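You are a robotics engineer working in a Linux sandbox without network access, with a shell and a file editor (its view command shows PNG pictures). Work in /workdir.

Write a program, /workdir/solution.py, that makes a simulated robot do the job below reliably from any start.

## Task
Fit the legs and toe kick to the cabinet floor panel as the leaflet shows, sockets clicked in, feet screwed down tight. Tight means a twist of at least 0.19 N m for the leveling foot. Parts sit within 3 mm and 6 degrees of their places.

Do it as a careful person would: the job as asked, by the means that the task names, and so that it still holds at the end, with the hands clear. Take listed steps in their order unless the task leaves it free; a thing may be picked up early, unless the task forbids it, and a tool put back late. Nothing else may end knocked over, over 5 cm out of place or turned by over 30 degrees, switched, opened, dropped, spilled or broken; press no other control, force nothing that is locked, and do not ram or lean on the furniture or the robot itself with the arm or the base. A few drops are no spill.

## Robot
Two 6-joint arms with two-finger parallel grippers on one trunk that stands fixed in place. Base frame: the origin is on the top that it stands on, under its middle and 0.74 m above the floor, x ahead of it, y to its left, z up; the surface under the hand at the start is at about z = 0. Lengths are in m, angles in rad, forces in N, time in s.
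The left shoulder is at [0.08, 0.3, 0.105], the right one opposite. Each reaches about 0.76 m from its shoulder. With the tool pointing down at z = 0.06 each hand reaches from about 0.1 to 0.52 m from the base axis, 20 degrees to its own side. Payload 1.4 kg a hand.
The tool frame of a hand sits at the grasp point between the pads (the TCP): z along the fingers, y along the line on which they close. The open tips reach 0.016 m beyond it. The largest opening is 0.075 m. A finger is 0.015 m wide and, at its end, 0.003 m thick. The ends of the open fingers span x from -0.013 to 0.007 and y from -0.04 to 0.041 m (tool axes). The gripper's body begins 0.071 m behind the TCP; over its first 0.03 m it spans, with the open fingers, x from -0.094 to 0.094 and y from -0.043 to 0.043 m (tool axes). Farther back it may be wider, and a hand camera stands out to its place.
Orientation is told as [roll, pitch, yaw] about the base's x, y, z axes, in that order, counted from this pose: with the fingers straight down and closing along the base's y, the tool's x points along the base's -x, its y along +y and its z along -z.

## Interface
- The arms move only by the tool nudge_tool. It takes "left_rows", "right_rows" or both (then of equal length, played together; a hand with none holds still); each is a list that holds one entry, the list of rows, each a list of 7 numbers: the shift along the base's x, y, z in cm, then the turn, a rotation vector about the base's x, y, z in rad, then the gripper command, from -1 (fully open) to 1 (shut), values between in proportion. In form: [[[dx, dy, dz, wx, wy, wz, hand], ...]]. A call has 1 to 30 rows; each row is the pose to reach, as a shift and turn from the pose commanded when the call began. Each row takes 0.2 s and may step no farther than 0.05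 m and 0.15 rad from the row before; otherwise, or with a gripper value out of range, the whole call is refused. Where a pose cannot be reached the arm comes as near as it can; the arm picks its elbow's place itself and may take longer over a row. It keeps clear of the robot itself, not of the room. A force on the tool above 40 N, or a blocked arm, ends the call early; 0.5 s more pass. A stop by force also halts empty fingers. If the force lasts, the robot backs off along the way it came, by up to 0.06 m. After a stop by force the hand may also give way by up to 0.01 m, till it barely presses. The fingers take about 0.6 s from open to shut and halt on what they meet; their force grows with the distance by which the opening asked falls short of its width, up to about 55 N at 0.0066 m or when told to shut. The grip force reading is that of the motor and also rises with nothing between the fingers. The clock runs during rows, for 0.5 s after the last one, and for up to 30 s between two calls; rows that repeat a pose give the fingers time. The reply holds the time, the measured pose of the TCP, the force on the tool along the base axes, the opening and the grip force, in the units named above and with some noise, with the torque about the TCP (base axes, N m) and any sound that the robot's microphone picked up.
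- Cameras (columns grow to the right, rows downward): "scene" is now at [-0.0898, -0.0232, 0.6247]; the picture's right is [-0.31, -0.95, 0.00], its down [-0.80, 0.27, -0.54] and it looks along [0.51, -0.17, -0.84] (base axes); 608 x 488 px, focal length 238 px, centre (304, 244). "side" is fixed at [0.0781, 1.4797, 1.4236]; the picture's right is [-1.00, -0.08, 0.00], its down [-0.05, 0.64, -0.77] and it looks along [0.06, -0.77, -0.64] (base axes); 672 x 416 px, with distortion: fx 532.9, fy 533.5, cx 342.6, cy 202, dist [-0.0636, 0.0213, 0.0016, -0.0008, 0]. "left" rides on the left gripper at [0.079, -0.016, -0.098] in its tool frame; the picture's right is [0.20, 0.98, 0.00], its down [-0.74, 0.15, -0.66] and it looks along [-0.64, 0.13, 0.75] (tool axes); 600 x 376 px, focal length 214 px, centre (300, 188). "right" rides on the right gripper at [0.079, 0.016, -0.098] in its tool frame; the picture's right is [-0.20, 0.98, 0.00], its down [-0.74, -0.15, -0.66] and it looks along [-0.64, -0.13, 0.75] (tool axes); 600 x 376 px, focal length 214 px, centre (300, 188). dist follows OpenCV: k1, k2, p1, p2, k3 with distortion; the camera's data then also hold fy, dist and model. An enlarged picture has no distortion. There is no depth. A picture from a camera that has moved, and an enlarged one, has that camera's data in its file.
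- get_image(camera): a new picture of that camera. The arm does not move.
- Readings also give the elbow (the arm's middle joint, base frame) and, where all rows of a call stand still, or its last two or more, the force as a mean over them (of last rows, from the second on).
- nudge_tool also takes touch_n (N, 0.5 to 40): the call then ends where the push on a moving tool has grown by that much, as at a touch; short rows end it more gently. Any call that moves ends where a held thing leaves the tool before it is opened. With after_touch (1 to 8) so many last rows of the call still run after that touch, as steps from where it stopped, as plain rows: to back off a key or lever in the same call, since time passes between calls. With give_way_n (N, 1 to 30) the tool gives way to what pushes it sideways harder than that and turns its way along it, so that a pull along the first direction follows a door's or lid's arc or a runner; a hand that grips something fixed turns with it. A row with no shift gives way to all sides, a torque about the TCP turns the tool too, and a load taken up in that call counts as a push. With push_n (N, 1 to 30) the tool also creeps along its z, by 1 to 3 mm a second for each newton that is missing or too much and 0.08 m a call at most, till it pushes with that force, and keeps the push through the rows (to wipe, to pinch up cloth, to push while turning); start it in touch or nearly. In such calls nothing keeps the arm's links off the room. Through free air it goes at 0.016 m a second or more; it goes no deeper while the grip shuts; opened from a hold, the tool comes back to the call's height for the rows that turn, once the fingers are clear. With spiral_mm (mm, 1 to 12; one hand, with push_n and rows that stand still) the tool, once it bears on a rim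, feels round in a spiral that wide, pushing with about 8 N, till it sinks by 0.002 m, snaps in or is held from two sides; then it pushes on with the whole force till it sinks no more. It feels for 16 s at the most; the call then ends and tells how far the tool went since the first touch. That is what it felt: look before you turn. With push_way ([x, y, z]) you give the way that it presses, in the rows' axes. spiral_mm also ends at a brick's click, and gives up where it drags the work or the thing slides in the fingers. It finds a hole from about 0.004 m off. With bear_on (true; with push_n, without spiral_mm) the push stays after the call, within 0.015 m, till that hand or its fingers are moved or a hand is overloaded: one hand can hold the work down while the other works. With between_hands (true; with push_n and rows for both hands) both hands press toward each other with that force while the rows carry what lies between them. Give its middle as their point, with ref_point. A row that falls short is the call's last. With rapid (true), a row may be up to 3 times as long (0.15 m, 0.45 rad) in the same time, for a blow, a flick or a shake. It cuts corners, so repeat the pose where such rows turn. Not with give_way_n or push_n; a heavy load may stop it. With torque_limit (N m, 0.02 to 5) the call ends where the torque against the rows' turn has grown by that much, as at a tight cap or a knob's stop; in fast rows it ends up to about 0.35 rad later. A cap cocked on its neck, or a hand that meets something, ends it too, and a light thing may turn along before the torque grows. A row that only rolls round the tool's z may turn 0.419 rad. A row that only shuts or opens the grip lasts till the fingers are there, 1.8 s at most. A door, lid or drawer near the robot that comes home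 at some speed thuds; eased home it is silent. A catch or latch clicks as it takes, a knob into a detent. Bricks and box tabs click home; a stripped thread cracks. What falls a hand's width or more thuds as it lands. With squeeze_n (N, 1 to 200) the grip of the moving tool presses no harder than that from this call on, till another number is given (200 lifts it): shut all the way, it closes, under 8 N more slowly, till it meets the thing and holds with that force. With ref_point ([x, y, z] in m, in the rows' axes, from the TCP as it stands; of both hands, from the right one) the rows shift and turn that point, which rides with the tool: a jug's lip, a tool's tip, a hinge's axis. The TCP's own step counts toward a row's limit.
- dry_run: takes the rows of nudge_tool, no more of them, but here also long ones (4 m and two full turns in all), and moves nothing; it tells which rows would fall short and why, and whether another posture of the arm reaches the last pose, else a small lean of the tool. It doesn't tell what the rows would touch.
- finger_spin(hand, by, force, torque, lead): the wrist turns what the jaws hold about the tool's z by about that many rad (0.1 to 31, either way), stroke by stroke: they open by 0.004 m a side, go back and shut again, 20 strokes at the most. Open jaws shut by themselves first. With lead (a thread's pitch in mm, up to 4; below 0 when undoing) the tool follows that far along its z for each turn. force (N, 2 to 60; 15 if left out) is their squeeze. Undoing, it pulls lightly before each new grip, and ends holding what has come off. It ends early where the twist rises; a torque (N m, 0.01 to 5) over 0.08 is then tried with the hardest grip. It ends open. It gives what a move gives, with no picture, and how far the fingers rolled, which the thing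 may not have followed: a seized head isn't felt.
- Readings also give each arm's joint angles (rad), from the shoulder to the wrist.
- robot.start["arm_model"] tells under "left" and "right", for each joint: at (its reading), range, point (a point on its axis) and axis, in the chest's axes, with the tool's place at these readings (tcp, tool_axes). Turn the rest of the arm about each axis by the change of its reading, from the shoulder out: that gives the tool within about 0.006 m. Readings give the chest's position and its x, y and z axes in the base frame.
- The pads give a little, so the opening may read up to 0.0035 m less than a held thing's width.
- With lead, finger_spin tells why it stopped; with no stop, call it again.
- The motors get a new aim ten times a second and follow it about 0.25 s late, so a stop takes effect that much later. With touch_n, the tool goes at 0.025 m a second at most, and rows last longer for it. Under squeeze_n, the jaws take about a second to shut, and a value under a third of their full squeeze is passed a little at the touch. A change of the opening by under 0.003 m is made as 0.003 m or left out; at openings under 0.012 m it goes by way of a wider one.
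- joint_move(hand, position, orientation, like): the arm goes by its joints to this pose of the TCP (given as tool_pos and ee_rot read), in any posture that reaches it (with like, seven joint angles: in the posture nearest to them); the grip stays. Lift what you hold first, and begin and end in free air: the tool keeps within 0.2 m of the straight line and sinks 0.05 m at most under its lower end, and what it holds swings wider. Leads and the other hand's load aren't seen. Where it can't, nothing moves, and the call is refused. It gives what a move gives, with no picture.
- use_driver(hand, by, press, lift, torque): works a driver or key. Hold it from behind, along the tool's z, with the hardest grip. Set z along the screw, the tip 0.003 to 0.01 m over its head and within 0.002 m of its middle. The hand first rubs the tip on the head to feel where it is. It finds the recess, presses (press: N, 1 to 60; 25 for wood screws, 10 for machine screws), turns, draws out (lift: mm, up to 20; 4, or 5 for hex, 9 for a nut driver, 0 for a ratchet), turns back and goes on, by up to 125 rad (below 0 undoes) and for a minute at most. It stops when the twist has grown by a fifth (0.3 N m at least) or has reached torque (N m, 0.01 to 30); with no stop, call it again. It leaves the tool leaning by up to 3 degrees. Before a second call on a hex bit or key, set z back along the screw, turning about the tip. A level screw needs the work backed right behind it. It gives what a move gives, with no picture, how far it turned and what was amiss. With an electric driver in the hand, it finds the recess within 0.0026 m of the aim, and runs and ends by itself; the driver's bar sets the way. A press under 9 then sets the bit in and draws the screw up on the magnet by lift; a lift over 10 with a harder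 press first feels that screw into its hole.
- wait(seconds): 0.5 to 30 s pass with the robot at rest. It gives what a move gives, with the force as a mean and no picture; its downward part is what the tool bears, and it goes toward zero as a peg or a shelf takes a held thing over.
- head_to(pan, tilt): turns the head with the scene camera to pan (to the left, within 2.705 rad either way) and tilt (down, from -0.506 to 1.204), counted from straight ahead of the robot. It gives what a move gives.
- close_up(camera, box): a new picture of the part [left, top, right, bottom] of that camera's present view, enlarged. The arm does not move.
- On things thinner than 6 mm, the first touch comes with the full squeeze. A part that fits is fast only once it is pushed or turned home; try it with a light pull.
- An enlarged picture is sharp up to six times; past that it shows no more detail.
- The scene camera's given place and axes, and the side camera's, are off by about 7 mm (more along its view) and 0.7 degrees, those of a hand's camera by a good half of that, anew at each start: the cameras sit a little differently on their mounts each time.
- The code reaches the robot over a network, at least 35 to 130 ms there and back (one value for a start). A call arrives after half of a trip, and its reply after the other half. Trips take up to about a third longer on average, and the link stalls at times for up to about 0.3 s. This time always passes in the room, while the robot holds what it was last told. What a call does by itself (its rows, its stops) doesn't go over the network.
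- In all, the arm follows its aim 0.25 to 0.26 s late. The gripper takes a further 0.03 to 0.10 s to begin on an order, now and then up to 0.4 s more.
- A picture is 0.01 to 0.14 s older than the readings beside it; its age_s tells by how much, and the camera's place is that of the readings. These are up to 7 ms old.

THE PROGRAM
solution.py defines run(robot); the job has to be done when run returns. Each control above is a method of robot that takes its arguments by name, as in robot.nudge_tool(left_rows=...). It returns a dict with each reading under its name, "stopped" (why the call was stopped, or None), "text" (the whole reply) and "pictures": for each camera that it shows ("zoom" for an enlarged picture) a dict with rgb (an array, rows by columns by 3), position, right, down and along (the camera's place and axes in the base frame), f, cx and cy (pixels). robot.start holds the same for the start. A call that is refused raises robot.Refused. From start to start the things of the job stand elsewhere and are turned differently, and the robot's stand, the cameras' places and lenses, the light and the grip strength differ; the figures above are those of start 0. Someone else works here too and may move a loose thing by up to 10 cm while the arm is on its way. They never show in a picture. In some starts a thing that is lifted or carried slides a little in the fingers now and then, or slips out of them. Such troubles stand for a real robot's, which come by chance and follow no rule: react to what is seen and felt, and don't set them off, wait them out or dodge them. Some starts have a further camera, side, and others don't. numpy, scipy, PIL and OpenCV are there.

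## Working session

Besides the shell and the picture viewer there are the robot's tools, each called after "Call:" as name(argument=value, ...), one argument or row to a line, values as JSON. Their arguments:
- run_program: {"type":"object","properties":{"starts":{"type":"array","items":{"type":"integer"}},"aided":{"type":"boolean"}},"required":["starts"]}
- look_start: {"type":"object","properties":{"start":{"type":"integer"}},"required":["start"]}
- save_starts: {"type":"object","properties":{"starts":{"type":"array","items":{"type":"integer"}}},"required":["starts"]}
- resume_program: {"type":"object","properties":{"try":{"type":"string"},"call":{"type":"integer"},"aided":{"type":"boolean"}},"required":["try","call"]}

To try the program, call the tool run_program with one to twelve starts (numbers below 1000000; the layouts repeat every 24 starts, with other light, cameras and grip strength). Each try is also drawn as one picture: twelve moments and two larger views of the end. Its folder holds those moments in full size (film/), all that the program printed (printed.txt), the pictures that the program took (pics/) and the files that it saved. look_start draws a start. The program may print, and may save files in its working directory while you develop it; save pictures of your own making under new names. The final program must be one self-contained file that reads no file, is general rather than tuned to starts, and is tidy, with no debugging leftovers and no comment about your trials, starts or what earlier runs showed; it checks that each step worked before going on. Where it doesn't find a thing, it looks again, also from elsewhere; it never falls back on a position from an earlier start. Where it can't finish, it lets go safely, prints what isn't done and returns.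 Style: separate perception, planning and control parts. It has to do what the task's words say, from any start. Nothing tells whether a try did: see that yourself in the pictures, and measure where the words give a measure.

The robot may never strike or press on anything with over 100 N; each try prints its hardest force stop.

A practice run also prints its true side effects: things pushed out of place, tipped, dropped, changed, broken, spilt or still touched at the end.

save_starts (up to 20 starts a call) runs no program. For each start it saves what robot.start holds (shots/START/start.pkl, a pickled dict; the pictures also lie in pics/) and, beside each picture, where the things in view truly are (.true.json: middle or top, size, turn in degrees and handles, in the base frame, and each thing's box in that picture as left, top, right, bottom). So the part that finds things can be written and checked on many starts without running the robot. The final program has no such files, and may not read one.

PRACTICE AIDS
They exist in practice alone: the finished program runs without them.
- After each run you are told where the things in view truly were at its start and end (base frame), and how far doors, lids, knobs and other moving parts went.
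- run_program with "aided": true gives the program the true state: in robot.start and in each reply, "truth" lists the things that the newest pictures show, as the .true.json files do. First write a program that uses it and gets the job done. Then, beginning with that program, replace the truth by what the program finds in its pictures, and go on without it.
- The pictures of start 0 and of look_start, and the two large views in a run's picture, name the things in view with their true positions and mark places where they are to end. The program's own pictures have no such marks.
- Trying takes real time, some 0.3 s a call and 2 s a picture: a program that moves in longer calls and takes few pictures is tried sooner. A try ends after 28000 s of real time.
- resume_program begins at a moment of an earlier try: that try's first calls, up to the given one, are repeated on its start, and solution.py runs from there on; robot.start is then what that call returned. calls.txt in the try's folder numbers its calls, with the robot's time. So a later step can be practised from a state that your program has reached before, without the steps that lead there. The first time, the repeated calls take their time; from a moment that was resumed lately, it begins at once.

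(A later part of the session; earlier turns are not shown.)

```bash
cd /workdir; diff -u src_bak_13 src | head -700
```

```text
diff -u src_bak_13/10_geometry.py src/10_geometry.py
--- src_bak_13/10_geometry.py	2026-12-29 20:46:52.062366096 +0000
+++ src/10_geometry.py	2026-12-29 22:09:08.596514686 +0000
@@ -60,8 +60,8 @@
     return pose(position=(x, y, z))
 
 
-def raised(frames, height):
-    return pose(position=np.multiply.outer(height, Z)) @ frames
+def raised(frames, height, way=Z):
+    return pose(position=np.multiply.outer(height, way)) @ frames
 
 
 def spin(angle):
diff -u src_bak_13/40_vision.py src/40_vision.py
--- src_bak_13/40_vision.py	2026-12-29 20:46:52.062027566 +0000
+++ src/40_vision.py	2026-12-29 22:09:08.597505596 +0000
@@ -207,6 +207,10 @@
         edges = self.edges(frame, most=10 ** 4)
         return edges[abs(edges[:, 4]) < 0.5]
 
+    def end_quality(self, frame):
+        ends = self.end_edges(frame)
+        return self.picture.agreement(frame[None], ends, 1.0).mean() if len(ends) >= 12 else 0.0
+
     def best_slide(self, frame):
         """The shift along its length at which the shape's ends agree best, if it stands out."""
         ends, slides = self.end_edges(frame), np.arange(-30, 30, 0.25) * MM
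diff -u src_bak_13/50_filter.py src/50_filter.py
--- src_bak_13/50_filter.py	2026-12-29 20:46:52.062327546 +0000
+++ src/50_filter.py	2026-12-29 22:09:08.596937676 +0000
@@ -197,7 +197,11 @@
 
     @property
     def on_edge(self):
-        return lean(self.frame) > 60 * DEG
+        return self.kind is CLIP and lean(self.frame) > 60 * DEG
+
+    @property
+    def toppled(self):
+        return self.kind is BOARD and not self.held and lean(self.frame) > BOARD_PLAY + 5 * DEG
 
     @property
     def known(self):
diff -u src_bak_13/55_scene.py src/55_scene.py
--- src_bak_13/55_scene.py	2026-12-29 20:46:52.062226296 +0000
+++ src/55_scene.py	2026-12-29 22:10:54.912870259 +0000
@@ -22,7 +22,7 @@
         self.arms = {hand: ArmModel(hand, start, self.estimate) for hand in HANDS}
         self.things = [Thing(kind, self.estimate) for kind in KINDS for _ in range(kind.count)]
         self.panel, self.board, self.leaflet = self.things[:3]
-        self.calibrated, self.empty_stands, self.hunches, self.glimpses = False, [], [], {}
+        self.calibrated, self.empty_stands, self.hunches, self.board_hunches, self.glimpses = False, [], [], [], {}
         self.footholds = [arm.chain.base for arm in self.arms.values()]
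         self.viewpoints, self.refusals = ({hand: [] for hand in HANDS} for _ in range(2))
         self.random, self.whim, self.drags = np.random.default_rng(0), 0.0, 0
@@ -231,7 +231,7 @@
 
     def adopt(self, thing, frame, spread, match, parent=None):
         thing.put(parent, frame, spread)
-        thing.in_stand = thing.kind in STANDS and abs(frame[2, 3] - FIXTURE_FLOOR) < 2 * MM
+        thing.in_stand = thing.kind in STANDS and thing.dropped_at is None and abs(frame[2, 3] - FIXTURE_FLOOR) < 2 * MM
         self.accept(thing, match)
         self.scene.footholds.append(thing.frame[:2, 3])
         note_fit("FOUND", self, thing, match, True)  #DEV
@@ -297,14 +297,35 @@
             note_fit("try", self, thing, match, None, frame)  #DEV
             if convinces(match):
                 self.scene.glimpses[thing] = self.camera @ match.frame
-                ends = fit.end_edges(match.frame)
-                if len(ends) >= 12 and self.picture.agreement(match.frame[None], ends, 1.0).mean() > 0.55:
+                if fit.end_quality(match.frame) > 0.55:
                     tries.append((match, frame, spread))
         match, frame, spread = max(tries, key=lambda item: item[0].quality, default=(None, None, None))
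         clear = match and thing.kind is BOARD and match.quality > 0.75 and length(match.frame[:3, 3]) < 0.45
         if match and self.bears_out(thing.kind, match, 0.025) or clear:
             self.adopt(thing, frame, spread, match)
 
+    def find_dropped_board(self):
+        """Near where it fell, the board may lie tipped any way, on the table or on what stands there."""
+        board, scene = self.scene.board, self.scene
+        fit, spine, tries = self.fit(board.shape), BOARD.shape.middle + np.outer(np.linspace(-0.17, 0.17, 7), Y), []
+        rails = [board_rail(tilt, floor) for tilt in np.arange(0, 91, 10) * DEG for floor in (2 * MM, PANEL_TOP)]
+        frames = scan_lines(fit, self.camera, rails, lambda point: length(point[:2] - board.dropped_at) < 0.35)[:200]
+        frames = [frame for frame in frames if all(scene.is_free(point, 0.0, BOARD) for point in apply(frame, spine))]
+        for frame in apart(frames, 0.015)[:8]:
+            spread = variances(0.01, 0.01, 6 * MM, [2.5 * DEG] * 3)
+            spread[3:, 3:] += np.outer(frame[:3, 1], frame[:3, 1]) * (5.5 * DEG) ** 2
+            match = self.try_pose(board, frame, spread)
+            note_fit("try", self, board, match, match and round(fit.end_quality(match.frame), 2), frame)  #DEV
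+            if match and match.count > 110 and match.quality > 0.72 and length(match.frame[:3, 3]) < 0.45:
+                scene.glimpses[board], ends = self.camera @ match.frame, fit.end_quality(match.frame)
+                tries += [(match.quality + 0.3 * ends, match, frame, spread)] if ends > 0.6 else []
+        _, match, frame, spread = max(tries, key=lambda item: item[0], default=[None] * 4)
+        if match:
+            corners, earlier = apply(self.camera @ match.frame, board.shape.corners), scene.board_hunches[:]
+            scene.board_hunches.append(self.camera @ match.frame)
+            if any(board.shape.distance(apply(inverse(hunch), corners)).max() < 6 * MM for hunch in earlier):
+                self.adopt(board, frame, spread, match)
+
     def colour_fits(self, kind, frame):
         """Clips are orange, feet are grey, and sockets and posts are black."""
         radius, height = {SOCKET: (0.018, SOCKET_HEIGHT), CLIP: (0.0225, 0.022), POST: (0.012, POST_SHOULDER),
@@ -380,7 +401,9 @@
         in_sight = scene.cells_in_sight(self.arm, self.camera, self.picture)
         if not scene.calibrated:
             return in_sight > 0.9
-        if not scene.board.known:
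+        if not scene.board.known and scene.board.dropped_at is not None:
+            self.find_dropped_board()
+        elif not scene.board.known:
             tilts = [0.0] if scene.board.last_seen is None else [0.0, BOARD_PLAY, -BOARD_PLAY]
             self.find_long(scene.board, [board_rail(tilt) for tilt in tilts], 130, 0.62)
         if scene.panel.known and not scene.leaflet.known:
@@ -389,9 +412,9 @@
         return scene.cells_in_sight(self.arm, self.camera, self.picture) > 0.9
 
 
-def board_rail(tilt):
-    """The board in its stands, tipped so far and with an upper edge over the y axis; and that edge's height."""
-    rest = pose(rot(tilt * Y), (FIXTURE_FLOOR + abs(np.sin(tilt)) * BOARD_THICKNESS / 2) * Z)
+def board_rail(tilt, floor=FIXTURE_FLOOR):
+    """The board on this floor, tipped so far and with an upper edge over the y axis; and that edge's height."""
+    rest = pose(rot(tilt * Y), (floor + abs(np.sin(tilt)) * BOARD_THICKNESS / 2) * Z)
     edge = apply(rest, BOARD_HEIGHT * Z - BOARD_THICKNESS / 2 * X)[0]
     return shift(-edge[0]) @ rest, edge[2]
 
diff -u src_bak_13/65_grips.py src/65_grips.py
--- src_bak_13/65_grips.py	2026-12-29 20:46:52.062204396 +0000
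+++ src/65_grips.py	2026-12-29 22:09:08.598128306 +0000
@@ -27,18 +27,34 @@
     return grips, np.where(gaps > 0, (LEANS / (25 * DEG)) ** 2, np.inf)
 
 
+def edge_grips(count=9000):
+    """Grips anywhere along the board's upper edge, also shallow or askew ones, and what each costs in itself."""
+    widest = np.array([0.012, 0.16, 0.011, 32 * DEG, 40 * DEG])
+    draws = np.random.default_rng(0).uniform(-widest, widest, (count, 5))
+    aside, along, shallow, askew, leaning = draws.T
+    edge = pose(rot(np.outer(askew, Y)), np.c_[aside, along, np.full(count, BOARD_HEIGHT)])
+    grips = edge @ spin(np.resize([-90, 90], count) * DEG) @ pose(position=np.outer(shallow - 0.026, Z))
+    grips = grips @ pose(rot(np.outer(leaning, Y)) @ TOOL_DOWN) @ shift(z=-FINGER_TIP)
+    spheres = hand_spheres(jaw_opening(BOARD))
+    clear = (BOARD.shape.distance(apply(grips, spheres[:, :3])) - spheres[:, 3]).min(axis=1) > 3 * MM
+    costs = (draws / widest) ** 2 @ (1, 12, 0, 4, 2) + (1 + shallow / widest[2]) ** 2
+    return grips[clear], costs[clear]
+
+
 GRIPS = {kind: grips_on(kind) for kind in KINDS if kind.width}
+EDGE_GRIPS = edge_grips()
+UPSIDE_DOWN = pose(rot(np.pi * Y), BOARD_HEIGHT * Z)
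 
 
-def pose_costs(space, tools, rise, committed=False):
-    """How awkward it is to come straight down to each of these tool poses; infinite if it can't be done.
+def pose_costs(space, tools, rise, committed=False, way=Z):
+    """How awkward it is to come straight down this way to each of these tool poses; infinite if it can't be done.
 
     A hand that is committed to its grip may use the reserve that was planned in.  After setbacks it is left more
     and more to the robot to say how near to its own body a hand may come.
     """
     least_slack, least_gap = (0.02, -4 * MM) if committed else (0.06, 1 * MM)
     flat = tools.reshape(-1, 4, 4)
-    postures = space.arm.postures(raised(flat, np.array([[0], [0.5], [1]]) * rise))
+    postures = space.arm.postures(raised(flat, np.array([[0], [0.5], [1]]) * rise, way))
     slack = space.arm.chain.slack(postures).min(axis=0)
     refused = remoteness(postures[0], space.refusals)
     costs, reached = np.full(len(flat), np.inf), (slack > least_slack) & (refused > 0.08)
@@ -74,11 +90,26 @@
     return costs + 2.5 * is_hidden(space, raised(frame @ grips, kind.rise), apply(frame, kind.shape.middle)[0])
 
 
+def centred(frame, kind):
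+    """The pose in the tool's frame that a part takes when the closing pads square and centre it."""
+    if kind is BOARD:
+        frame = frame @ UPSIDE_DOWN if frame[2, 2] > 0 else frame
+        turn = np.cross(frame[:3, 0] * np.sign(frame[1, 0]), Y)
+    else:
+        turn = np.cross(frame[:3, 2], frame[:3, 2] * (1, 0, 1))
+    held_at = apply(frame, kind.grip_height * Z)[0] * (1, 0, 1)
+    return pose(rot(turn) @ frame[:3, :3], held_at) @ shift(z=-kind.grip_height)
+
+
 class Carry:
-    """One hand takes a part with this grip and brings it to the goal: its seat if final, else a stop on the way."""
+    """One hand takes a part with this grip and brings it to the goal: its seat if final, else a stop on the way.
+
+    The hand comes down to the part from the given way.
+    """
 
     def __init__(self, hand, thing, grip, goal, cost, final):
         self.hand, self.thing, self.grip, self.goal, self.cost, self.final = hand, thing, grip, goal, cost, final
+        self.way = Z
         self.tools = [goal @ grip] if thing.held else [thing.frame @ grip, goal @ grip]
         self.pushes = [0] * (len(self.tools) - 1) + [thing.kind.forces[0] if final else 0]
 
@@ -102,9 +133,28 @@
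     return None
 
 
+def plan_raising(scene, hand, board, goal, final):
+    """A carry that takes a toppled board by one of its long edges, coming along its faces."""
+    space, options = Space(scene, hand, jaw_opening(BOARD), but=[board], alone=True), []
+    for side in (pose(), UPSIDE_DOWN):
+        (grips, own), frame = EDGE_GRIPS, board.frame @ side
+        if frame[2, 2] > -0.3:
+            costs = own + pose_costs(space, frame @ grips, BOARD.rise, way=frame[:3, 2])
+            costs += scene.random.uniform(0, scene.whim, len(costs))
+            options += [(costs[k], side, grips[k]) for k in np.argsort(costs)[:30] if np.isfinite(costs[k])]
+    for cost, side, grip in sorted(options, key=lambda option: option[0]):
+        carry = plan_arrival(scene, hand, board, inverse(centred(inverse(grip), BOARD)), goal, final, cost)
+        if carry:
+            carry.grip, carry.way, carry.tools[0] = side @ grip, (board.frame @ side)[:3, 2], board.frame @ side @ grip
+            return carry
+    return None
+
+
 def plan_carry(scene, hand, thing, goal, final=True):
     if thing.held:
         return plan_arrival(scene, hand, thing, inverse(thing.pose.value), goal, final)
+    if thing.toppled:
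+        return plan_raising(scene, hand, thing, goal, final)
     costs = grip_costs(scene, hand, thing, thing.frame)
     if np.isfinite(costs).any():
         grip, cost = best_grip(thing.kind, costs + grip_costs(scene, hand, thing, goal, any_turn=True))
@@ -128,8 +178,19 @@
     return apart([shift(*spot) for spot in spots[order][room[order] > 0.055][:150]], 0.035)
 
 
+def standing(frame, floor):
+    return shift(*frame[:2, 3], floor) @ spin(heading(frame))
+
+
+def board_stops(scene):
+    return [standing(frame, FIXTURE_FLOOR) for shape, frame in scene.empty_stands if shape is STANDS[BOARD]]
+
+
 def plan_hand_over(scene, thing, goal):
     """A carry to a stop from which a hand, most often the other one, can take the part on to the goal."""
+    if thing.kind is BOARD:
+        stops = board_stops(scene) if thing.dropped_at is not None else []
+        return cheapest(plan_carry(scene, hand, thing, stop, final=False) for hand in HANDS for stop in stops[:1])
     own = GRIPS[thing.kind][1]
     takes = {hand: grip_costs(scene, hand, thing, thing.frame) for hand in HANDS}
     gives = {hand: grip_costs(scene, hand, thing, goal, any_turn=True) + own for hand in HANDS}
@@ -203,18 +264,13 @@
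     if direct and direct.cost < 11:
         return direct
     nearest = sorted(things, key=lambda thing: length(thing.frame[:3, 3] - goal[:3, 3]))
-    hand_overs = filter(None, (plan_hand_over(scene, thing, goal) for thing in nearest if thing.kind is not BOARD))
-    return cheapest([direct, next(hand_overs, None)])
-
-
-def standing(frame, floor):
-    return shift(*frame[:2, 3], floor) @ spin(heading(frame))
+    return cheapest([direct, next(filter(None, (plan_hand_over(scene, thing, goal) for thing in nearest)), None)])
 
 
 def plan_putting_down(scene, hand, thing):
     """A carry that takes a held part, gripped as it is, to a free spot; or the board back to its stands."""
     if thing.kind is BOARD:
-        stops = [standing(frame, FIXTURE_FLOOR) for shape, frame in scene.empty_stands if shape is STANDS[BOARD]]
+        stops = board_stops(scene)
     else:
         turns = spin(np.arange(0, thing.kind.period, 20 * DEG))
         stops = [spot @ turns for spot in free_spots(scene, thing, [hand])[:12]]
diff -u src_bak_13/70_control.py src/70_control.py
--- src_bak_13/70_control.py	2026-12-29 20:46:52.062157546 +0000
+++ src/70_control.py	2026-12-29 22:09:08.598421376 +0000
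@@ -125,17 +125,17 @@
         if heights[best] and reachable[best]:
             self.move(raised(tools[best], 2 * MM))
 
-    def descend(self, tool, height=0.02, free=True):
-        """Comes straight down on a pose from so high above it, and returns by how much it missed.
+    def descend(self, tool, height=0.02, free=True, way=Z):
+        """Comes straight down on a pose from so high above it along this way, and returns by how much it missed.
 
         A fading shake at the top frees the joints that hardly turn on the way down.  If the way is free, how far
         the tool trails is learnt for the next time.
         """
         aimed = nudged(tool, -self.trail)
-        way = self.postures(raised(aimed, np.linspace(height, 0, 2 + int(height / 0.008))))
-        below = (aimed[2, 3] + height - self.model.frame[2, 3]) > 0.008
-        lift = [self.postures(raised(self.model.frame, 0.008))] if below else []
-        self.send(np.vstack([*lift, way[0], way[0] + self.SHAKE, way[1:]]))
+        stroke = self.postures(raised(aimed, np.linspace(height, 0, 2 + int(height / 0.008)), way))
+        below = (aimed - self.model.frame)[:3, 3] @ way + height > 0.008
+        lift = [self.postures(raised(self.model.frame, 0.008, way))] if below else []
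+        self.send(np.vstack([*lift, stroke[0], stroke[0] + self.SHAKE, stroke[1:]]))
         miss = difference(self.model.frame, tool)
         learnt = free * np.clip(np.repeat([0.7, 0.5], 3) * miss, -TRAIL_STEP, TRAIL_STEP)
         self.trail = np.clip(self.trail + learnt, -2 * TRAIL_STEP, 2 * TRAIL_STEP)
diff -u src_bak_13/80_job.py src/80_job.py
--- src_bak_13/80_job.py	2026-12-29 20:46:52.062414706 +0000
+++ src/80_job.py	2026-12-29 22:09:08.598570456 +0000
@@ -237,18 +237,18 @@
             thing.forget()
             raise Setback(f"the {kind.name} is not where it was")
         self.make_way(arm)
-        arm.travel(arm.postures(raised(thing.frame @ carry.grip, kind.rise)), opening=jaw_opening(kind))
+        arm.travel(arm.postures(raised(thing.frame @ carry.grip, kind.rise, carry.way)), opening=jaw_opening(kind))
         self.inspect(arm, thing)
         if kind is CLIP and not thing.spin_known:
             raise Setback(f"the picture doesn't tell how the {kind.name} is turned")
         carry = self.vetted(kind, plan_carry, carry.hand, thing, carry.goal, carry.final)
-        hover = raised(thing.frame @ carry.grip, kind.rise)
+        hover, half = raised(thing.frame @ carry.grip, kind.rise, carry.way), 0.5 * kind.rise
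         if length(difference(hover, arm.model.frame) * np.repeat([1, 0.05], 3)) > 0.012:
             arm.travel(arm.postures(hover))
-        arm.descend(raised(thing.frame @ carry.grip, 0.5 * kind.rise), 0.5 * kind.rise)
+        arm.descend(raised(thing.frame @ carry.grip, half, carry.way), half, way=carry.way)
         self.inspect(arm, thing, closely=False)
         for _ in range(3):
-            miss = arm.descend(thing.frame @ carry.grip, 0.5 * kind.rise)
+            miss = arm.descend(thing.frame @ carry.grip, half, way=carry.way)
             note("pick miss", 1e3 * miss, 1e3 * arm.trail)  #DEV
             if length(miss[:2]) < 2 * MM and abs(miss[2]) < 2.2 * MM or miss[2] > 0.01:
                 break
@@ -471,17 +471,6 @@
             self.park(arm)
 
 
-def centred(frame, kind):
-    """The pose in the tool's frame that a part takes when the closing pads square and centre it."""
-    if kind is BOARD:
-        normal = frame[:3, 0] * np.sign(frame[1, 0])
-        turn = np.cross(normal, Y)
-    else:
-        turn = np.cross(frame[:3, 2], frame[:3, 2] * (1, 0, 1))
-    held_at = apply(frame, kind.grip_height * Z)[0] * (1, 0, 1)
-    return pose(rot(turn) @ frame[:3, :3], held_at) @ shift(z=-kind.grip_height)
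-
-
 def run(robot):
     robot = Logged(robot)  #DEV
     job = Job(robot)
```

```bash
cd /workdir; cat src/80_job.py
```

```text
# ======================================================================================
# The job
# ======================================================================================

FAILED_RECKONING = (ArithmeticError, LookupError, TypeError, ValueError, cv2.error)


class Seat:
    """Where a part belongs: on the panel at this offset, or at this offset from the part in another seat.

    It slides in by the depth, of which the lead-in is tried without feeling.
    """

    def __init__(self, kind, offset, depth, under=None, lead_in=7 * MM, clicks=False):
        self.kind, self.offset, self.depth, self.under, self.lead_in = kind, offset, depth, under, lead_in
        self.clicks, self.part, self.unchecked_by, self.done = clicks, None, None, False
        self.guided = X if kind is BOARD else X + Y

    @property
    def on_panel(self):
        return self.offset if self.under is None else self.under.part.pose.value @ self.offset

    def miss(self, thing):
        """By what step a part on the panel is off this place, and the turn with which it comes nearest to it."""
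        turns = spin(np.arange(0, 2 * np.pi - 1e-6, self.kind.period))
        return min(zip(difference(thing.pose.value, self.on_panel @ turns), turns), key=lambda pair: abs(pair[0][5]))

    def holds(self, off):
        """Whether a part that is off its place by this step counts as fitted.  The board's weight tips it outward."""
        if self.kind is BOARD:
            return np.all(abs(off) < np.r_[np.array([4, 1.4, 6]) * MM, np.array([2, 6, 1.5]) * DEG])
        turned_away = self.kind is CLIP and abs(off[5]) > 3.5 * DEG
        return self.clicks or length(off[:3]) < 2.5 * MM and length(off[3:5]) < 4 * DEG and not turned_away


def leaflet_seats():
    """The seats in the leaflet's order."""
    thread_top = POST_SHOULDER + THREAD_LENGTH
    sockets = [Seat(SOCKET, shift(*hole, PANEL_TOP - SOCKET_SPIGOT), SOCKET_SPIGOT, lead_in=2.5 * MM, clicks=True)
               for hole in HOLES]
    clips = [Seat(CLIP, shift(*hole, FLANGE_TOP), BARREL, lead_in=2.5 * MM) for hole in HOLES[:2]]
    posts = [Seat(POST, shift(z=SOCKET_FLANGE_TOP), BARREL, socket) for socket in sockets]
    board = Seat(BOARD, shift(HOLES[0][0] + CLIP_SLOT, 0, FLANGE_TOP + CLIP_FLOOR), CLIP_HEIGHT - CLIP_FLOOR)
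    feet = [Seat(FOOT, shift(z=thread_top), POST_HEIGHT - thread_top, post) for post in posts]
    return sockets + clips + posts + [board] + feet


class Job:
    def __init__(self, robot):
        self.robot, self.scene, self.seats = robot, Scene(robot.start), leaflet_seats()
        self.arms = {hand: Arm(robot, self.scene, hand) for hand in HANDS}
        self.carry, self.unsearched = None, np.ones(len(CELLS))
        for hand in HANDS:
            view = View(self.scene, hand, robot.start["pictures"][hand])
            view.calibrate_mount()
            view.balance_colours()
        self.picture = view.picture

    # ---- finding things

    def observe(self, arm, subject=None):
        """Takes a wide picture, refits what is known and looks for the rest.  Returns what was seen."""
        scene, view = self.scene, arm.look()
        seen = view.track_all(subject)
        for thing in seen:
            if thing is scene.panel and 2 <= thing.misses < 5:
                thing.loosen(9 * thing.leeway())
                arm.model.doubt(0.3)
            elif thing.misses >= 2 and not thing.fitted and not thing.held:
                note("FORGET", thing.kind.name, thing.frame[:3, 3])  #DEV
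                thing.forget()
        seat = next((seat for seat in self.seats if seat.part is None), None)
        if seat and not self.carry:
            view.find_in_seat(seat.kind, seat.on_panel)
        if scene.missing():
            self.unsearched[view.find_missing()] *= 0.2
        return seen

    def go_to_viewpoint(self, options):
        """Takes a hand to the best of these viewpoints that it can get to, and returns its arm."""
        for _, hand, posture in sorted(options, key=lambda option: -option[0])[:6]:
            arm = self.arms[hand]
            self.scene.viewpoints[hand] = self.scene.viewpoints[hand][-5:] + [posture]
            with contextlib.suppress(Setback):
                if not self.scene.board.held:
                    self.make_way(arm)
                arm.travel(posture, extra=[(UNSEEN, pose())], opening=None if arm.load else MAX_OPENING)
                return arm
            arm.get_clear()
        raise Setback("no hand gets to a viewpoint")

    def look_over(self, wanted):
        """Observes with the hand that can see the most of the cells that it is wanted for."""
        options = [viewpoints_on_cells(self.scene, hand, self.picture, cells) for hand, cells in wanted.items()]
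        return self.observe(self.go_to_viewpoint(itertools.chain(*options)))

    def look_at_end(self, arm, board):
        """Refits the board from where the hand is, and then by its nearer end.  Returns whether that was seen."""
        seen = self.observe(arm, board)
        marks = [shown for thing, shown in seen.items() if thing.kind in (PANEL, POST)]
        if False in marks and True not in marks:
            arm.model.doubt(0.5)
            seen = self.observe(arm, board)
        if not board.known or board.held and not (seen[board] or arm.look().track(board, leeway=2.5)):
            return False
        ends = apply(board.frame @ spin(ENDS), BOARD_END.corners)
        nearer = ends[length(ends[:, 0] - arm.model.camera().frame[:3, 3]).argmin()]
        view = arm.look(zoom_on=nearer)
        view.track_all(board)
        return view.find_end(board)

    def look_at_ends(self, board):
        """Only its ends tell where the board is along its length.  Returns whether it was seen."""
        board.loosen_lengthwise(4 * MM)
        seen = []
        for end in board.frame @ spin(np.tile(ENDS, 2)):
            options = [option for hand in HANDS for option in viewpoints_on_end(self.scene, hand, self.picture, end)]
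            if options and board.known and sum(seen) < 2:
                seen.append(self.look_at_end(self.go_to_viewpoint(options), board))
        return board.known and any(seen)

    def survey(self, enough, tries):
        """Looks over the table from ever new viewpoints till enough() is known."""
        reach = {hand: length(CELLS[:, :2] - self.scene.arms[hand].chain.base) for hand in HANDS}
        shared = np.all([distance < 0.55 for distance in reach.values()], axis=0)
        ahead = np.clip(0.3 + CELLS[:, 0] / 0.15, 0.1, 1) * np.clip((0.75 - abs(CELLS[:, 1])) / 0.3, 0, 1)
        self.unsearched[:] = 1.0
        for _ in range(tries):
            if enough():
                return
            wanted = ahead * (1.0 + shared) * self.unsearched * self.scene.likely_cells()
            while self.scene.glimpses:
                thing, frame = self.scene.glimpses.popitem()
                wanted += 8.0 * (not thing.known) * (abs(thing.shape.distance(apply(inverse(frame), CELLS))) < 0.05)
            self.look_over({hand: wanted * (reach[hand] < 0.6) for hand in HANDS})
            note_scene(self.scene)  #DEV

    def calibrate(self):
        """Finds the panel and has each hand look at it from several sides, which tells the errors of both arms."""
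        panel, untaught = self.scene.panel, self.scene.estimate.save()
        self.survey(lambda: panel.known, 12)
        seen = []
        for hand in 3 * HANDS:
            if panel.known:
                on_panel = PANEL.shape.distance(apply(inverse(panel.frame), CELLS)) < 0.02
                seen.append(self.look_over({hand: 1.0 * on_panel}).get(panel))
        note("calibrated", seen)  #DEV
        self.scene.calibrated = seen.count(True) >= 4 and seen.count(False) <= 1
        if not self.scene.calibrated:
            panel.forget()
            self.scene.estimate.restore(untaught)
            raise Setback("the panel can't be found")
        self.scene.site = shift(*panel.frame[:2, 3])

    def take_stock(self):
        """Finds everything before a hand goes low, since what isn't known can't be kept clear of."""
        self.survey(lambda: not self.scene.missing(), 14)
        if self.scene.missing():
            raise Setback(f"the {self.scene.missing()[0].kind.name} can't be found")

    def inspect(self, arm, thing, closely=True):
        """Looks at the part under the hand, and returns whether it may be there.

        For a board on the panel, that is the better guide.
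        """
        if thing.kind is BOARD and thing.parent is self.scene.panel:
            self.observe(arm)
            return True
        seen = self.observe(arm, thing).get(thing, False)
        if thing.known and (closely or seen is False):
            view = arm.look(zoom_on=apply(thing.frame, thing.kind.shape.corners))
            seen = view.track(thing) or seen
            if seen and thing.kind in (SOCKET, CLIP):
                view.find_spin(thing)
        if seen is False and not thing.fitted:
            thing.forget()
            raise Setback(f"the {thing.kind.name} is not where it was")
        return seen is not False

    def look_at_load(self, arm):
        """Refits the held part, which may have slid in the fingers, and what lies below it."""
        thing = arm.load
        thing.loosen(0.12 ** 2 * thing.leeway())
        if thing.kind is BOARD:
            thing.loosen(variances(1.5 * MM, 0, 2 * MM, 0, 1.5 * DEG, 0))
        aside = thing.kind is BOARD and self.look_at_end(self.other(arm), thing)
        note("   aside", aside, 1e3 * thing.pose.value[:3, 3], 1e3 * (inverse(self.scene.panel.frame) @ thing.frame @ shift(z=0.038))[:3, 3] - (98.8, 0, 63), true_board()) if thing.kind is BOARD else 0  #DEV
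        wide = self.observe(arm, thing)
        corners = apply(thing.frame, thing.shape.corners)
        view = arm.look(zoom_on=np.vstack([corners, corners - 0.03 * Z]))
        if (view.track_all(thing)[thing] or aside or wide[thing]) is False and not view.track(thing, leeway=2.5):
            raise Setback(f"the {thing.kind.name} doesn't sit in the fingers as it did")
        if not thing.spin_known:
            view.find_spin(thing)
        if not thing.spin_known:
            raise Setback(f"the picture doesn't tell how the {thing.kind.name} is turned")
        if wide.get(self.scene.panel) is False:
            raise Setback("the panel is not where it was")

    # ---- carrying

    def park(self, arm):
        side = np.sign(arm.chain.base[1])
        posture = arm.model.postures(tool_over(arm.model, side * 50 * DEG, 0.2, 0.2, 20 * DEG))
        if length(arm.model.angles - posture) > 0.1:
            arm.travel(posture, extra=[(UNSEEN, pose())])

    def other(self, arm):
        return next(other for other in self.arms.values() if other is not arm)

    def make_way(self, arm):
        self.park(self.other(arm))

    def stand_by(self, arm):
        """The hand that holds the board sees it edge-on, so this one goes to where it sees it from the side."""
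        ends = self.scene.board.frame @ spin(ENDS)
        with contextlib.suppress(Setback):
            self.go_to_viewpoint(option for end in ends
                                 for option in viewpoints_on_end(self.scene, arm.hand, self.picture, end))

    def vetted(self, kind, planner, *arguments):
        """Plans anew till the robot agrees that it can get to the plan's poses."""
        for _ in range(25):
            plan = planner(self.scene, *arguments)
            if plan is None:
                break
            arm = self.arms[plan.hand]
            if all(arm.can_reach(tool, kind.rise, push) for tool, push in zip(plan.tools, plan.pushes)):
                return plan
        raise DeadEnd(f"no hand can do this with the {kind.name}")

    def grasp(self, carry):
        arm, thing, kind = self.arms[carry.hand], carry.thing, carry.thing.kind
        if kind is BOARD and not self.look_at_ends(thing):
            thing.forget()
            raise Setback(f"the {kind.name} is not where it was")
        self.make_way(arm)
        arm.travel(arm.postures(raised(thing.frame @ carry.grip, kind.rise, carry.way)), opening=jaw_opening(kind))
        self.inspect(arm, thing)
        if kind is CLIP and not thing.spin_known:
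            raise Setback(f"the picture doesn't tell how the {kind.name} is turned")
        carry = self.vetted(kind, plan_carry, carry.hand, thing, carry.goal, carry.final)
        hover, half = raised(thing.frame @ carry.grip, kind.rise, carry.way), 0.5 * kind.rise
        if length(difference(hover, arm.model.frame) * np.repeat([1, 0.05], 3)) > 0.012:
            arm.travel(arm.postures(hover))
        arm.descend(raised(thing.frame @ carry.grip, half, carry.way), half, way=carry.way)
        self.inspect(arm, thing, closely=False)
        for _ in range(3):
            miss = arm.descend(thing.frame @ carry.grip, half, way=carry.way)
            note("pick miss", 1e3 * miss, 1e3 * arm.trail)  #DEV
            if length(miss[:2]) < 2 * MM and abs(miss[2]) < 2.2 * MM or miss[2] > 0.01:
                break
        if length(miss[:3]) > 5 * MM:
            raise Setback(f"the fingers don't get round the {kind.name}")
        arm.set_grip(1.0)
        note("gripped", arm.model.opening, kind.width)  #DEV
        if not arm.holds(kind):
            thing.loosen(thing.leeway())
            raise Setback(f"the fingers missed the {kind.name}")
        if thing.in_stand:
            self.scene.empty_stands.append((STANDS[kind], thing.frame))
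        thing.put(arm.model, centred(inverse(arm.model.frame) @ thing.frame, kind), np.zeros((6, 6)))
        thing.loosen(0.35 ** 2 * thing.leeway() + variances([0.4 * MM] * 3, [0.8 * DEG] * 3))
        arm.load, self.carry, thing.dropped_at, self.scene.drags = thing, carry, None, 0
        return arm

    def bring_over(self, arm, goal):
        """Brings the held part over the pose that goal() gives.  Returns the turn with which it is to go there."""
        thing = arm.load
        self.make_way(arm)
        if not thing.spin_known:
            self.look_at_load(arm)
        carry = self.vetted(thing.kind, plan_carry, arm.hand, thing, goal())
        turn = inverse(goal()) @ carry.goal
        arm.travel(arm.postures(raised(carry.goal, thing.kind.rise) @ carry.grip))
        if thing.kind is BOARD:
            self.stand_by(self.other(arm))
        self.look_at_load(arm)
        return turn

    def let_go(self, arm, parent, frame, spread):
        thing = arm.load
        arm.load = self.carry = None
        thing.put(parent, frame, spread)
        arm.set_grip(grip_command(jaw_opening(thing.kind)))
        arm.rise(thing.kind.rise + 3 * MM)

    def set_down(self, arm, stop):
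        thing = arm.load
        turn = self.bring_over(arm, lambda: stop)
        depth = STAND_DEPTH if thing.kind is BOARD else 0.0
        for _ in range(3 if depth else 1):
            arm.descend(raised(stop @ turn, depth + 8 * MM) @ inverse(thing.pose.value))
        arm.descend(raised(stop @ turn, -3 * MM) @ inverse(thing.pose.value), depth + 0.02, free=False)
        if depth and thing.frame[2, 3] - stop[2, 3] > depth / 2:
            raise Setback(f"the {thing.kind.name} doesn't go into its stands")
        self.let_go(arm, None, standing(thing.frame, stop[2, 3]), lying(1.5 * MM, 2 * DEG))

    def drag(self, plan):
        arm, clip = self.arms[plan.hand], plan.thing
        self.make_way(arm)
        arm.set_grip(grip_command(plan.OPENING))
        arm.travel(arm.postures(raised(plan.tools[0], CLIP.rise)))
        self.inspect(arm, clip)
        if clip.on_edge and not clip.spin_known:
            raise Setback("the picture doesn't tell which side of the clip is its top")
        if clip.on_edge and clip.frame[:3, 2] @ plan.run > 0:  # from close by it faces the other way
            return
        tool = shift(*clip.frame[:3, 3] - plan.seen_at) @ plan.tools[0]
        arm.descend(raised(tool, 0.02))
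        arm.descend(tool)
        arm.move(shift(*1.25 * plan.run) @ tool, pace=0.005)
        slid = shift(*plan.share * plan.run) @ clip.frame
        clip.put(None, standing(slid, self.scene.floor(slid[:3, 3], CLIP)), lying(6 * MM, 2 * DEG))
        clip.spin_known = False
        self.scene.drags += 1
        arm.move(shift(*plan.run) @ tool)
        arm.rise(CLIP.rise)
        self.inspect(arm, clip)

    # ---- assembling

    def fetch(self, seat):
        """Gets a part for the seat into a hand that can bring it there."""
        scene = self.scene
        for _ in range(6):
            if self.carry and self.carry.final:
                return
            if self.carry:
                self.set_down(self.arms[self.carry.hand], self.carry.goal)
            self.survey(lambda: scene.panel.known and scene.loose(seat.kind), 14)
            if not (scene.panel.known and scene.loose(seat.kind)):
                raise Setback(f"the {seat.kind.name if scene.panel.known else 'panel'} can't be found")
            goal = scene.panel.frame @ seat.on_panel
            in_the_way = [thing for thing in scene.loose(seat.kind) if length(thing.frame[:2, 3] - goal[:2, 3]) < 0.045]
            try:
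                carry = self.vetted(seat.kind, plan_fitting, in_the_way or scene.loose(seat.kind), goal)
            except DeadEnd:
                for thing in scene.loose(seat.kind):
                    thing.forget()
                raise
            if isinstance(carry, Drag):
                note("DRAG", carry.hand, carry.thing.frame[:3, 3], carry.run, carry.cost, rotvec(carry.tools[0][:3, :3] @ TOOL_DOWN) / DEG)  #DEV
                self.drag(carry)
                continue
            note("CARRY", carry.hand, seat.kind.name, carry.thing.frame[:3, 3], carry.goal[:3, 3], carry.final, carry.cost, rotvec(carry.grip[:3, :3] @ TOOL_DOWN) / DEG)  #DEV
            self.grasp(carry).rise(seat.kind.rise + 3 * MM)
        raise Setback(f"the {seat.kind.name} gets no nearer to its place")

    def fit(self, seat):
        panel = self.scene.panel
        self.fetch(seat)
        arm = self.arms[self.carry.hand]
        self.survey(lambda: panel.known, 14)
        turn = self.bring_over(arm, lambda: panel.frame @ seat.on_panel)
        Joint(arm, seat, turn, lambda: self.look_at_load(arm)).make()
        self.leave_in(seat, arm, turn)

    def stands_in_clips(self, seat):
        board = self.scene.board
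        on_panel = seat.kind is BOARD and board.known and board.parent is self.scene.panel
        return on_panel and seat.holds(seat.miss(board)[0] * (1, 0, 1, 1, 1, 1))

    def shift_along(self, seat):
        """Moves a board that stands in its clips along them, by as much as it was seen to be off."""
        board = self.scene.board
        _, turn = seat.miss(board)
        note("SHIFT")  #DEV
        arm = self.grasp(self.vetted(BOARD, plan_fitting, [board], self.scene.panel.frame @ seat.on_panel))
        Joint(arm, seat, turn).line_up()
        self.leave_in(seat, arm, turn)

    def leave_in(self, seat, arm, turn):
        thing, panel = arm.load, self.scene.panel
        place, thing.fitted, seat.part, seat.unchecked_by = seat.on_panel @ turn, True, thing, arm
        if thing.kind is BOARD:
            tipped = nudged(place, np.r_[-1 * MM * Z, 3 * DEG * Y])
            self.let_go(arm, panel, tipped, variances(0.7 * MM, 0, 0.7 * MM, 0.2 * DEG, 1.5 * DEG, 0.2 * DEG))
        else:
            self.let_go(arm, panel, place, variances([0.5 * MM] * 3, [0.5 * DEG] * 2, 2 * DEG))

    def check(self, seat):
        """Looks whether a part that was let go sits in its place."""
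        arm, thing = seat.unchecked_by, seat.part
        if thing.kind is BOARD:
            seen = self.look_at_ends(thing)
        else:
            seen = self.inspect(arm, thing, closely=thing.kind is CLIP) or seat.clicks
        off, _ = seat.miss(thing)
        note("FITTED", thing.kind.name, 1e3 * off, true_board() if thing.kind is BOARD else "")  #DEV
        seat.unchecked_by = None
        if not (seen and seat.holds(off)):
            thing.fitted, seat.part = False, None
            raise Setback(f"the {thing.kind.name} doesn't sit in its place")

    def screw_down(self, seat):
        foot = seat.part
        foot.pose.value = shift(*foot.pose.value[:3, 3])
        strokes = self.vetted(FOOT, plan_strokes, foot)
        arm = self.arms[strokes.hand]
        thread = Thread(arm, foot, strokes)
        self.make_way(arm)
        arm.travel(arm.postures(raised(thread.tools(0.0), 0.02)), opening=thread.GAP)
        self.inspect(arm, foot, closely=False)
        arm.move(thread.tools(0.0))
        thread.tighten()
        arm.rise(0.022)

    def recover(self, put_down):
        """After a setback: gets each hand clear, and looks for a part that it no longer holds."""
        dropped = []
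        for arm in self.arms.values():
            if arm.load and not arm.holds(arm.load.kind):
                note("LOST", arm.load.kind.name, arm.model.opening)  #DEV
                dropped.append(arm.load)
                arm.load.dropped_at = arm.model.frame[:2, 3]
                arm.load.forget()
                arm.load = self.carry = None
            if not arm.load and arm.grip > 0.9:
                arm.set_grip(grip_command(arm.model.opening + 0.02))
            arm.trail = USUAL_TRAIL
            arm.get_clear()
            if arm.load and put_down:
                self.carry = self.vetted(arm.load.kind, plan_putting_down, arm.hand, arm.load)
        self.survey(lambda: all(self.scene.blank(thing.kind) is None for thing in dropped), 6)

    def persist(self, step, attempts=10):
        """Tries a step till it works, ever more ready to try it another way.  Returns whether it did."""
        stuck = False
        for attempt in range(attempts):
            try:
                if attempt:
                    self.recover(put_down=stuck or attempt % 3 == 0)
                self.scene.whim = 0.5 * attempt
                checkpoint(self)  #DEV
                step()
                return True
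            except (Setback, self.robot.Refused, *FAILED_RECKONING) as setback:
                note("SETBACK", setback, "" if isinstance(setback, Setback) else __import__("traceback").format_exc())  #DEV
                print(f"Setback: {str(setback)[:90]}")
                stuck = isinstance(setback, DeadEnd) and not stuck
        return False

    def complete(self, seat):
        if seat.part is None and self.stands_in_clips(seat):
            self.shift_along(seat)
        if seat.part is None:
            self.fit(seat)
        if seat.unchecked_by:
            self.check(seat)
        if seat.kind is FOOT:
            self.screw_down(seat)
        seat.done = True

    def assemble(self):
        if not self.persist(self.calibrate, 4):
            return
        self.persist(self.take_stock, 4)
        for seat in self.seats:
            if not self.persist(lambda: self.complete(seat)):
                return

    def withdraw(self):
        """Puts down what a hand still holds, and takes both hands away."""
        self.recover(put_down=True)
        if self.carry and not self.carry.final:
            self.set_down(self.arms[self.carry.hand], self.carry.goal)
        for arm in self.arms.values():
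            self.park(arm)


def run(robot):
    robot = Logged(robot)  #DEV
    job = Job(robot)
    job.assemble()
    job.persist(job.withdraw, 4)
    undone = [seat.kind.name for seat in job.seats if not seat.done]
    print("Not fitted: " + ", ".join(undone) if undone else "All parts are fitted and the feet are tight.")
```

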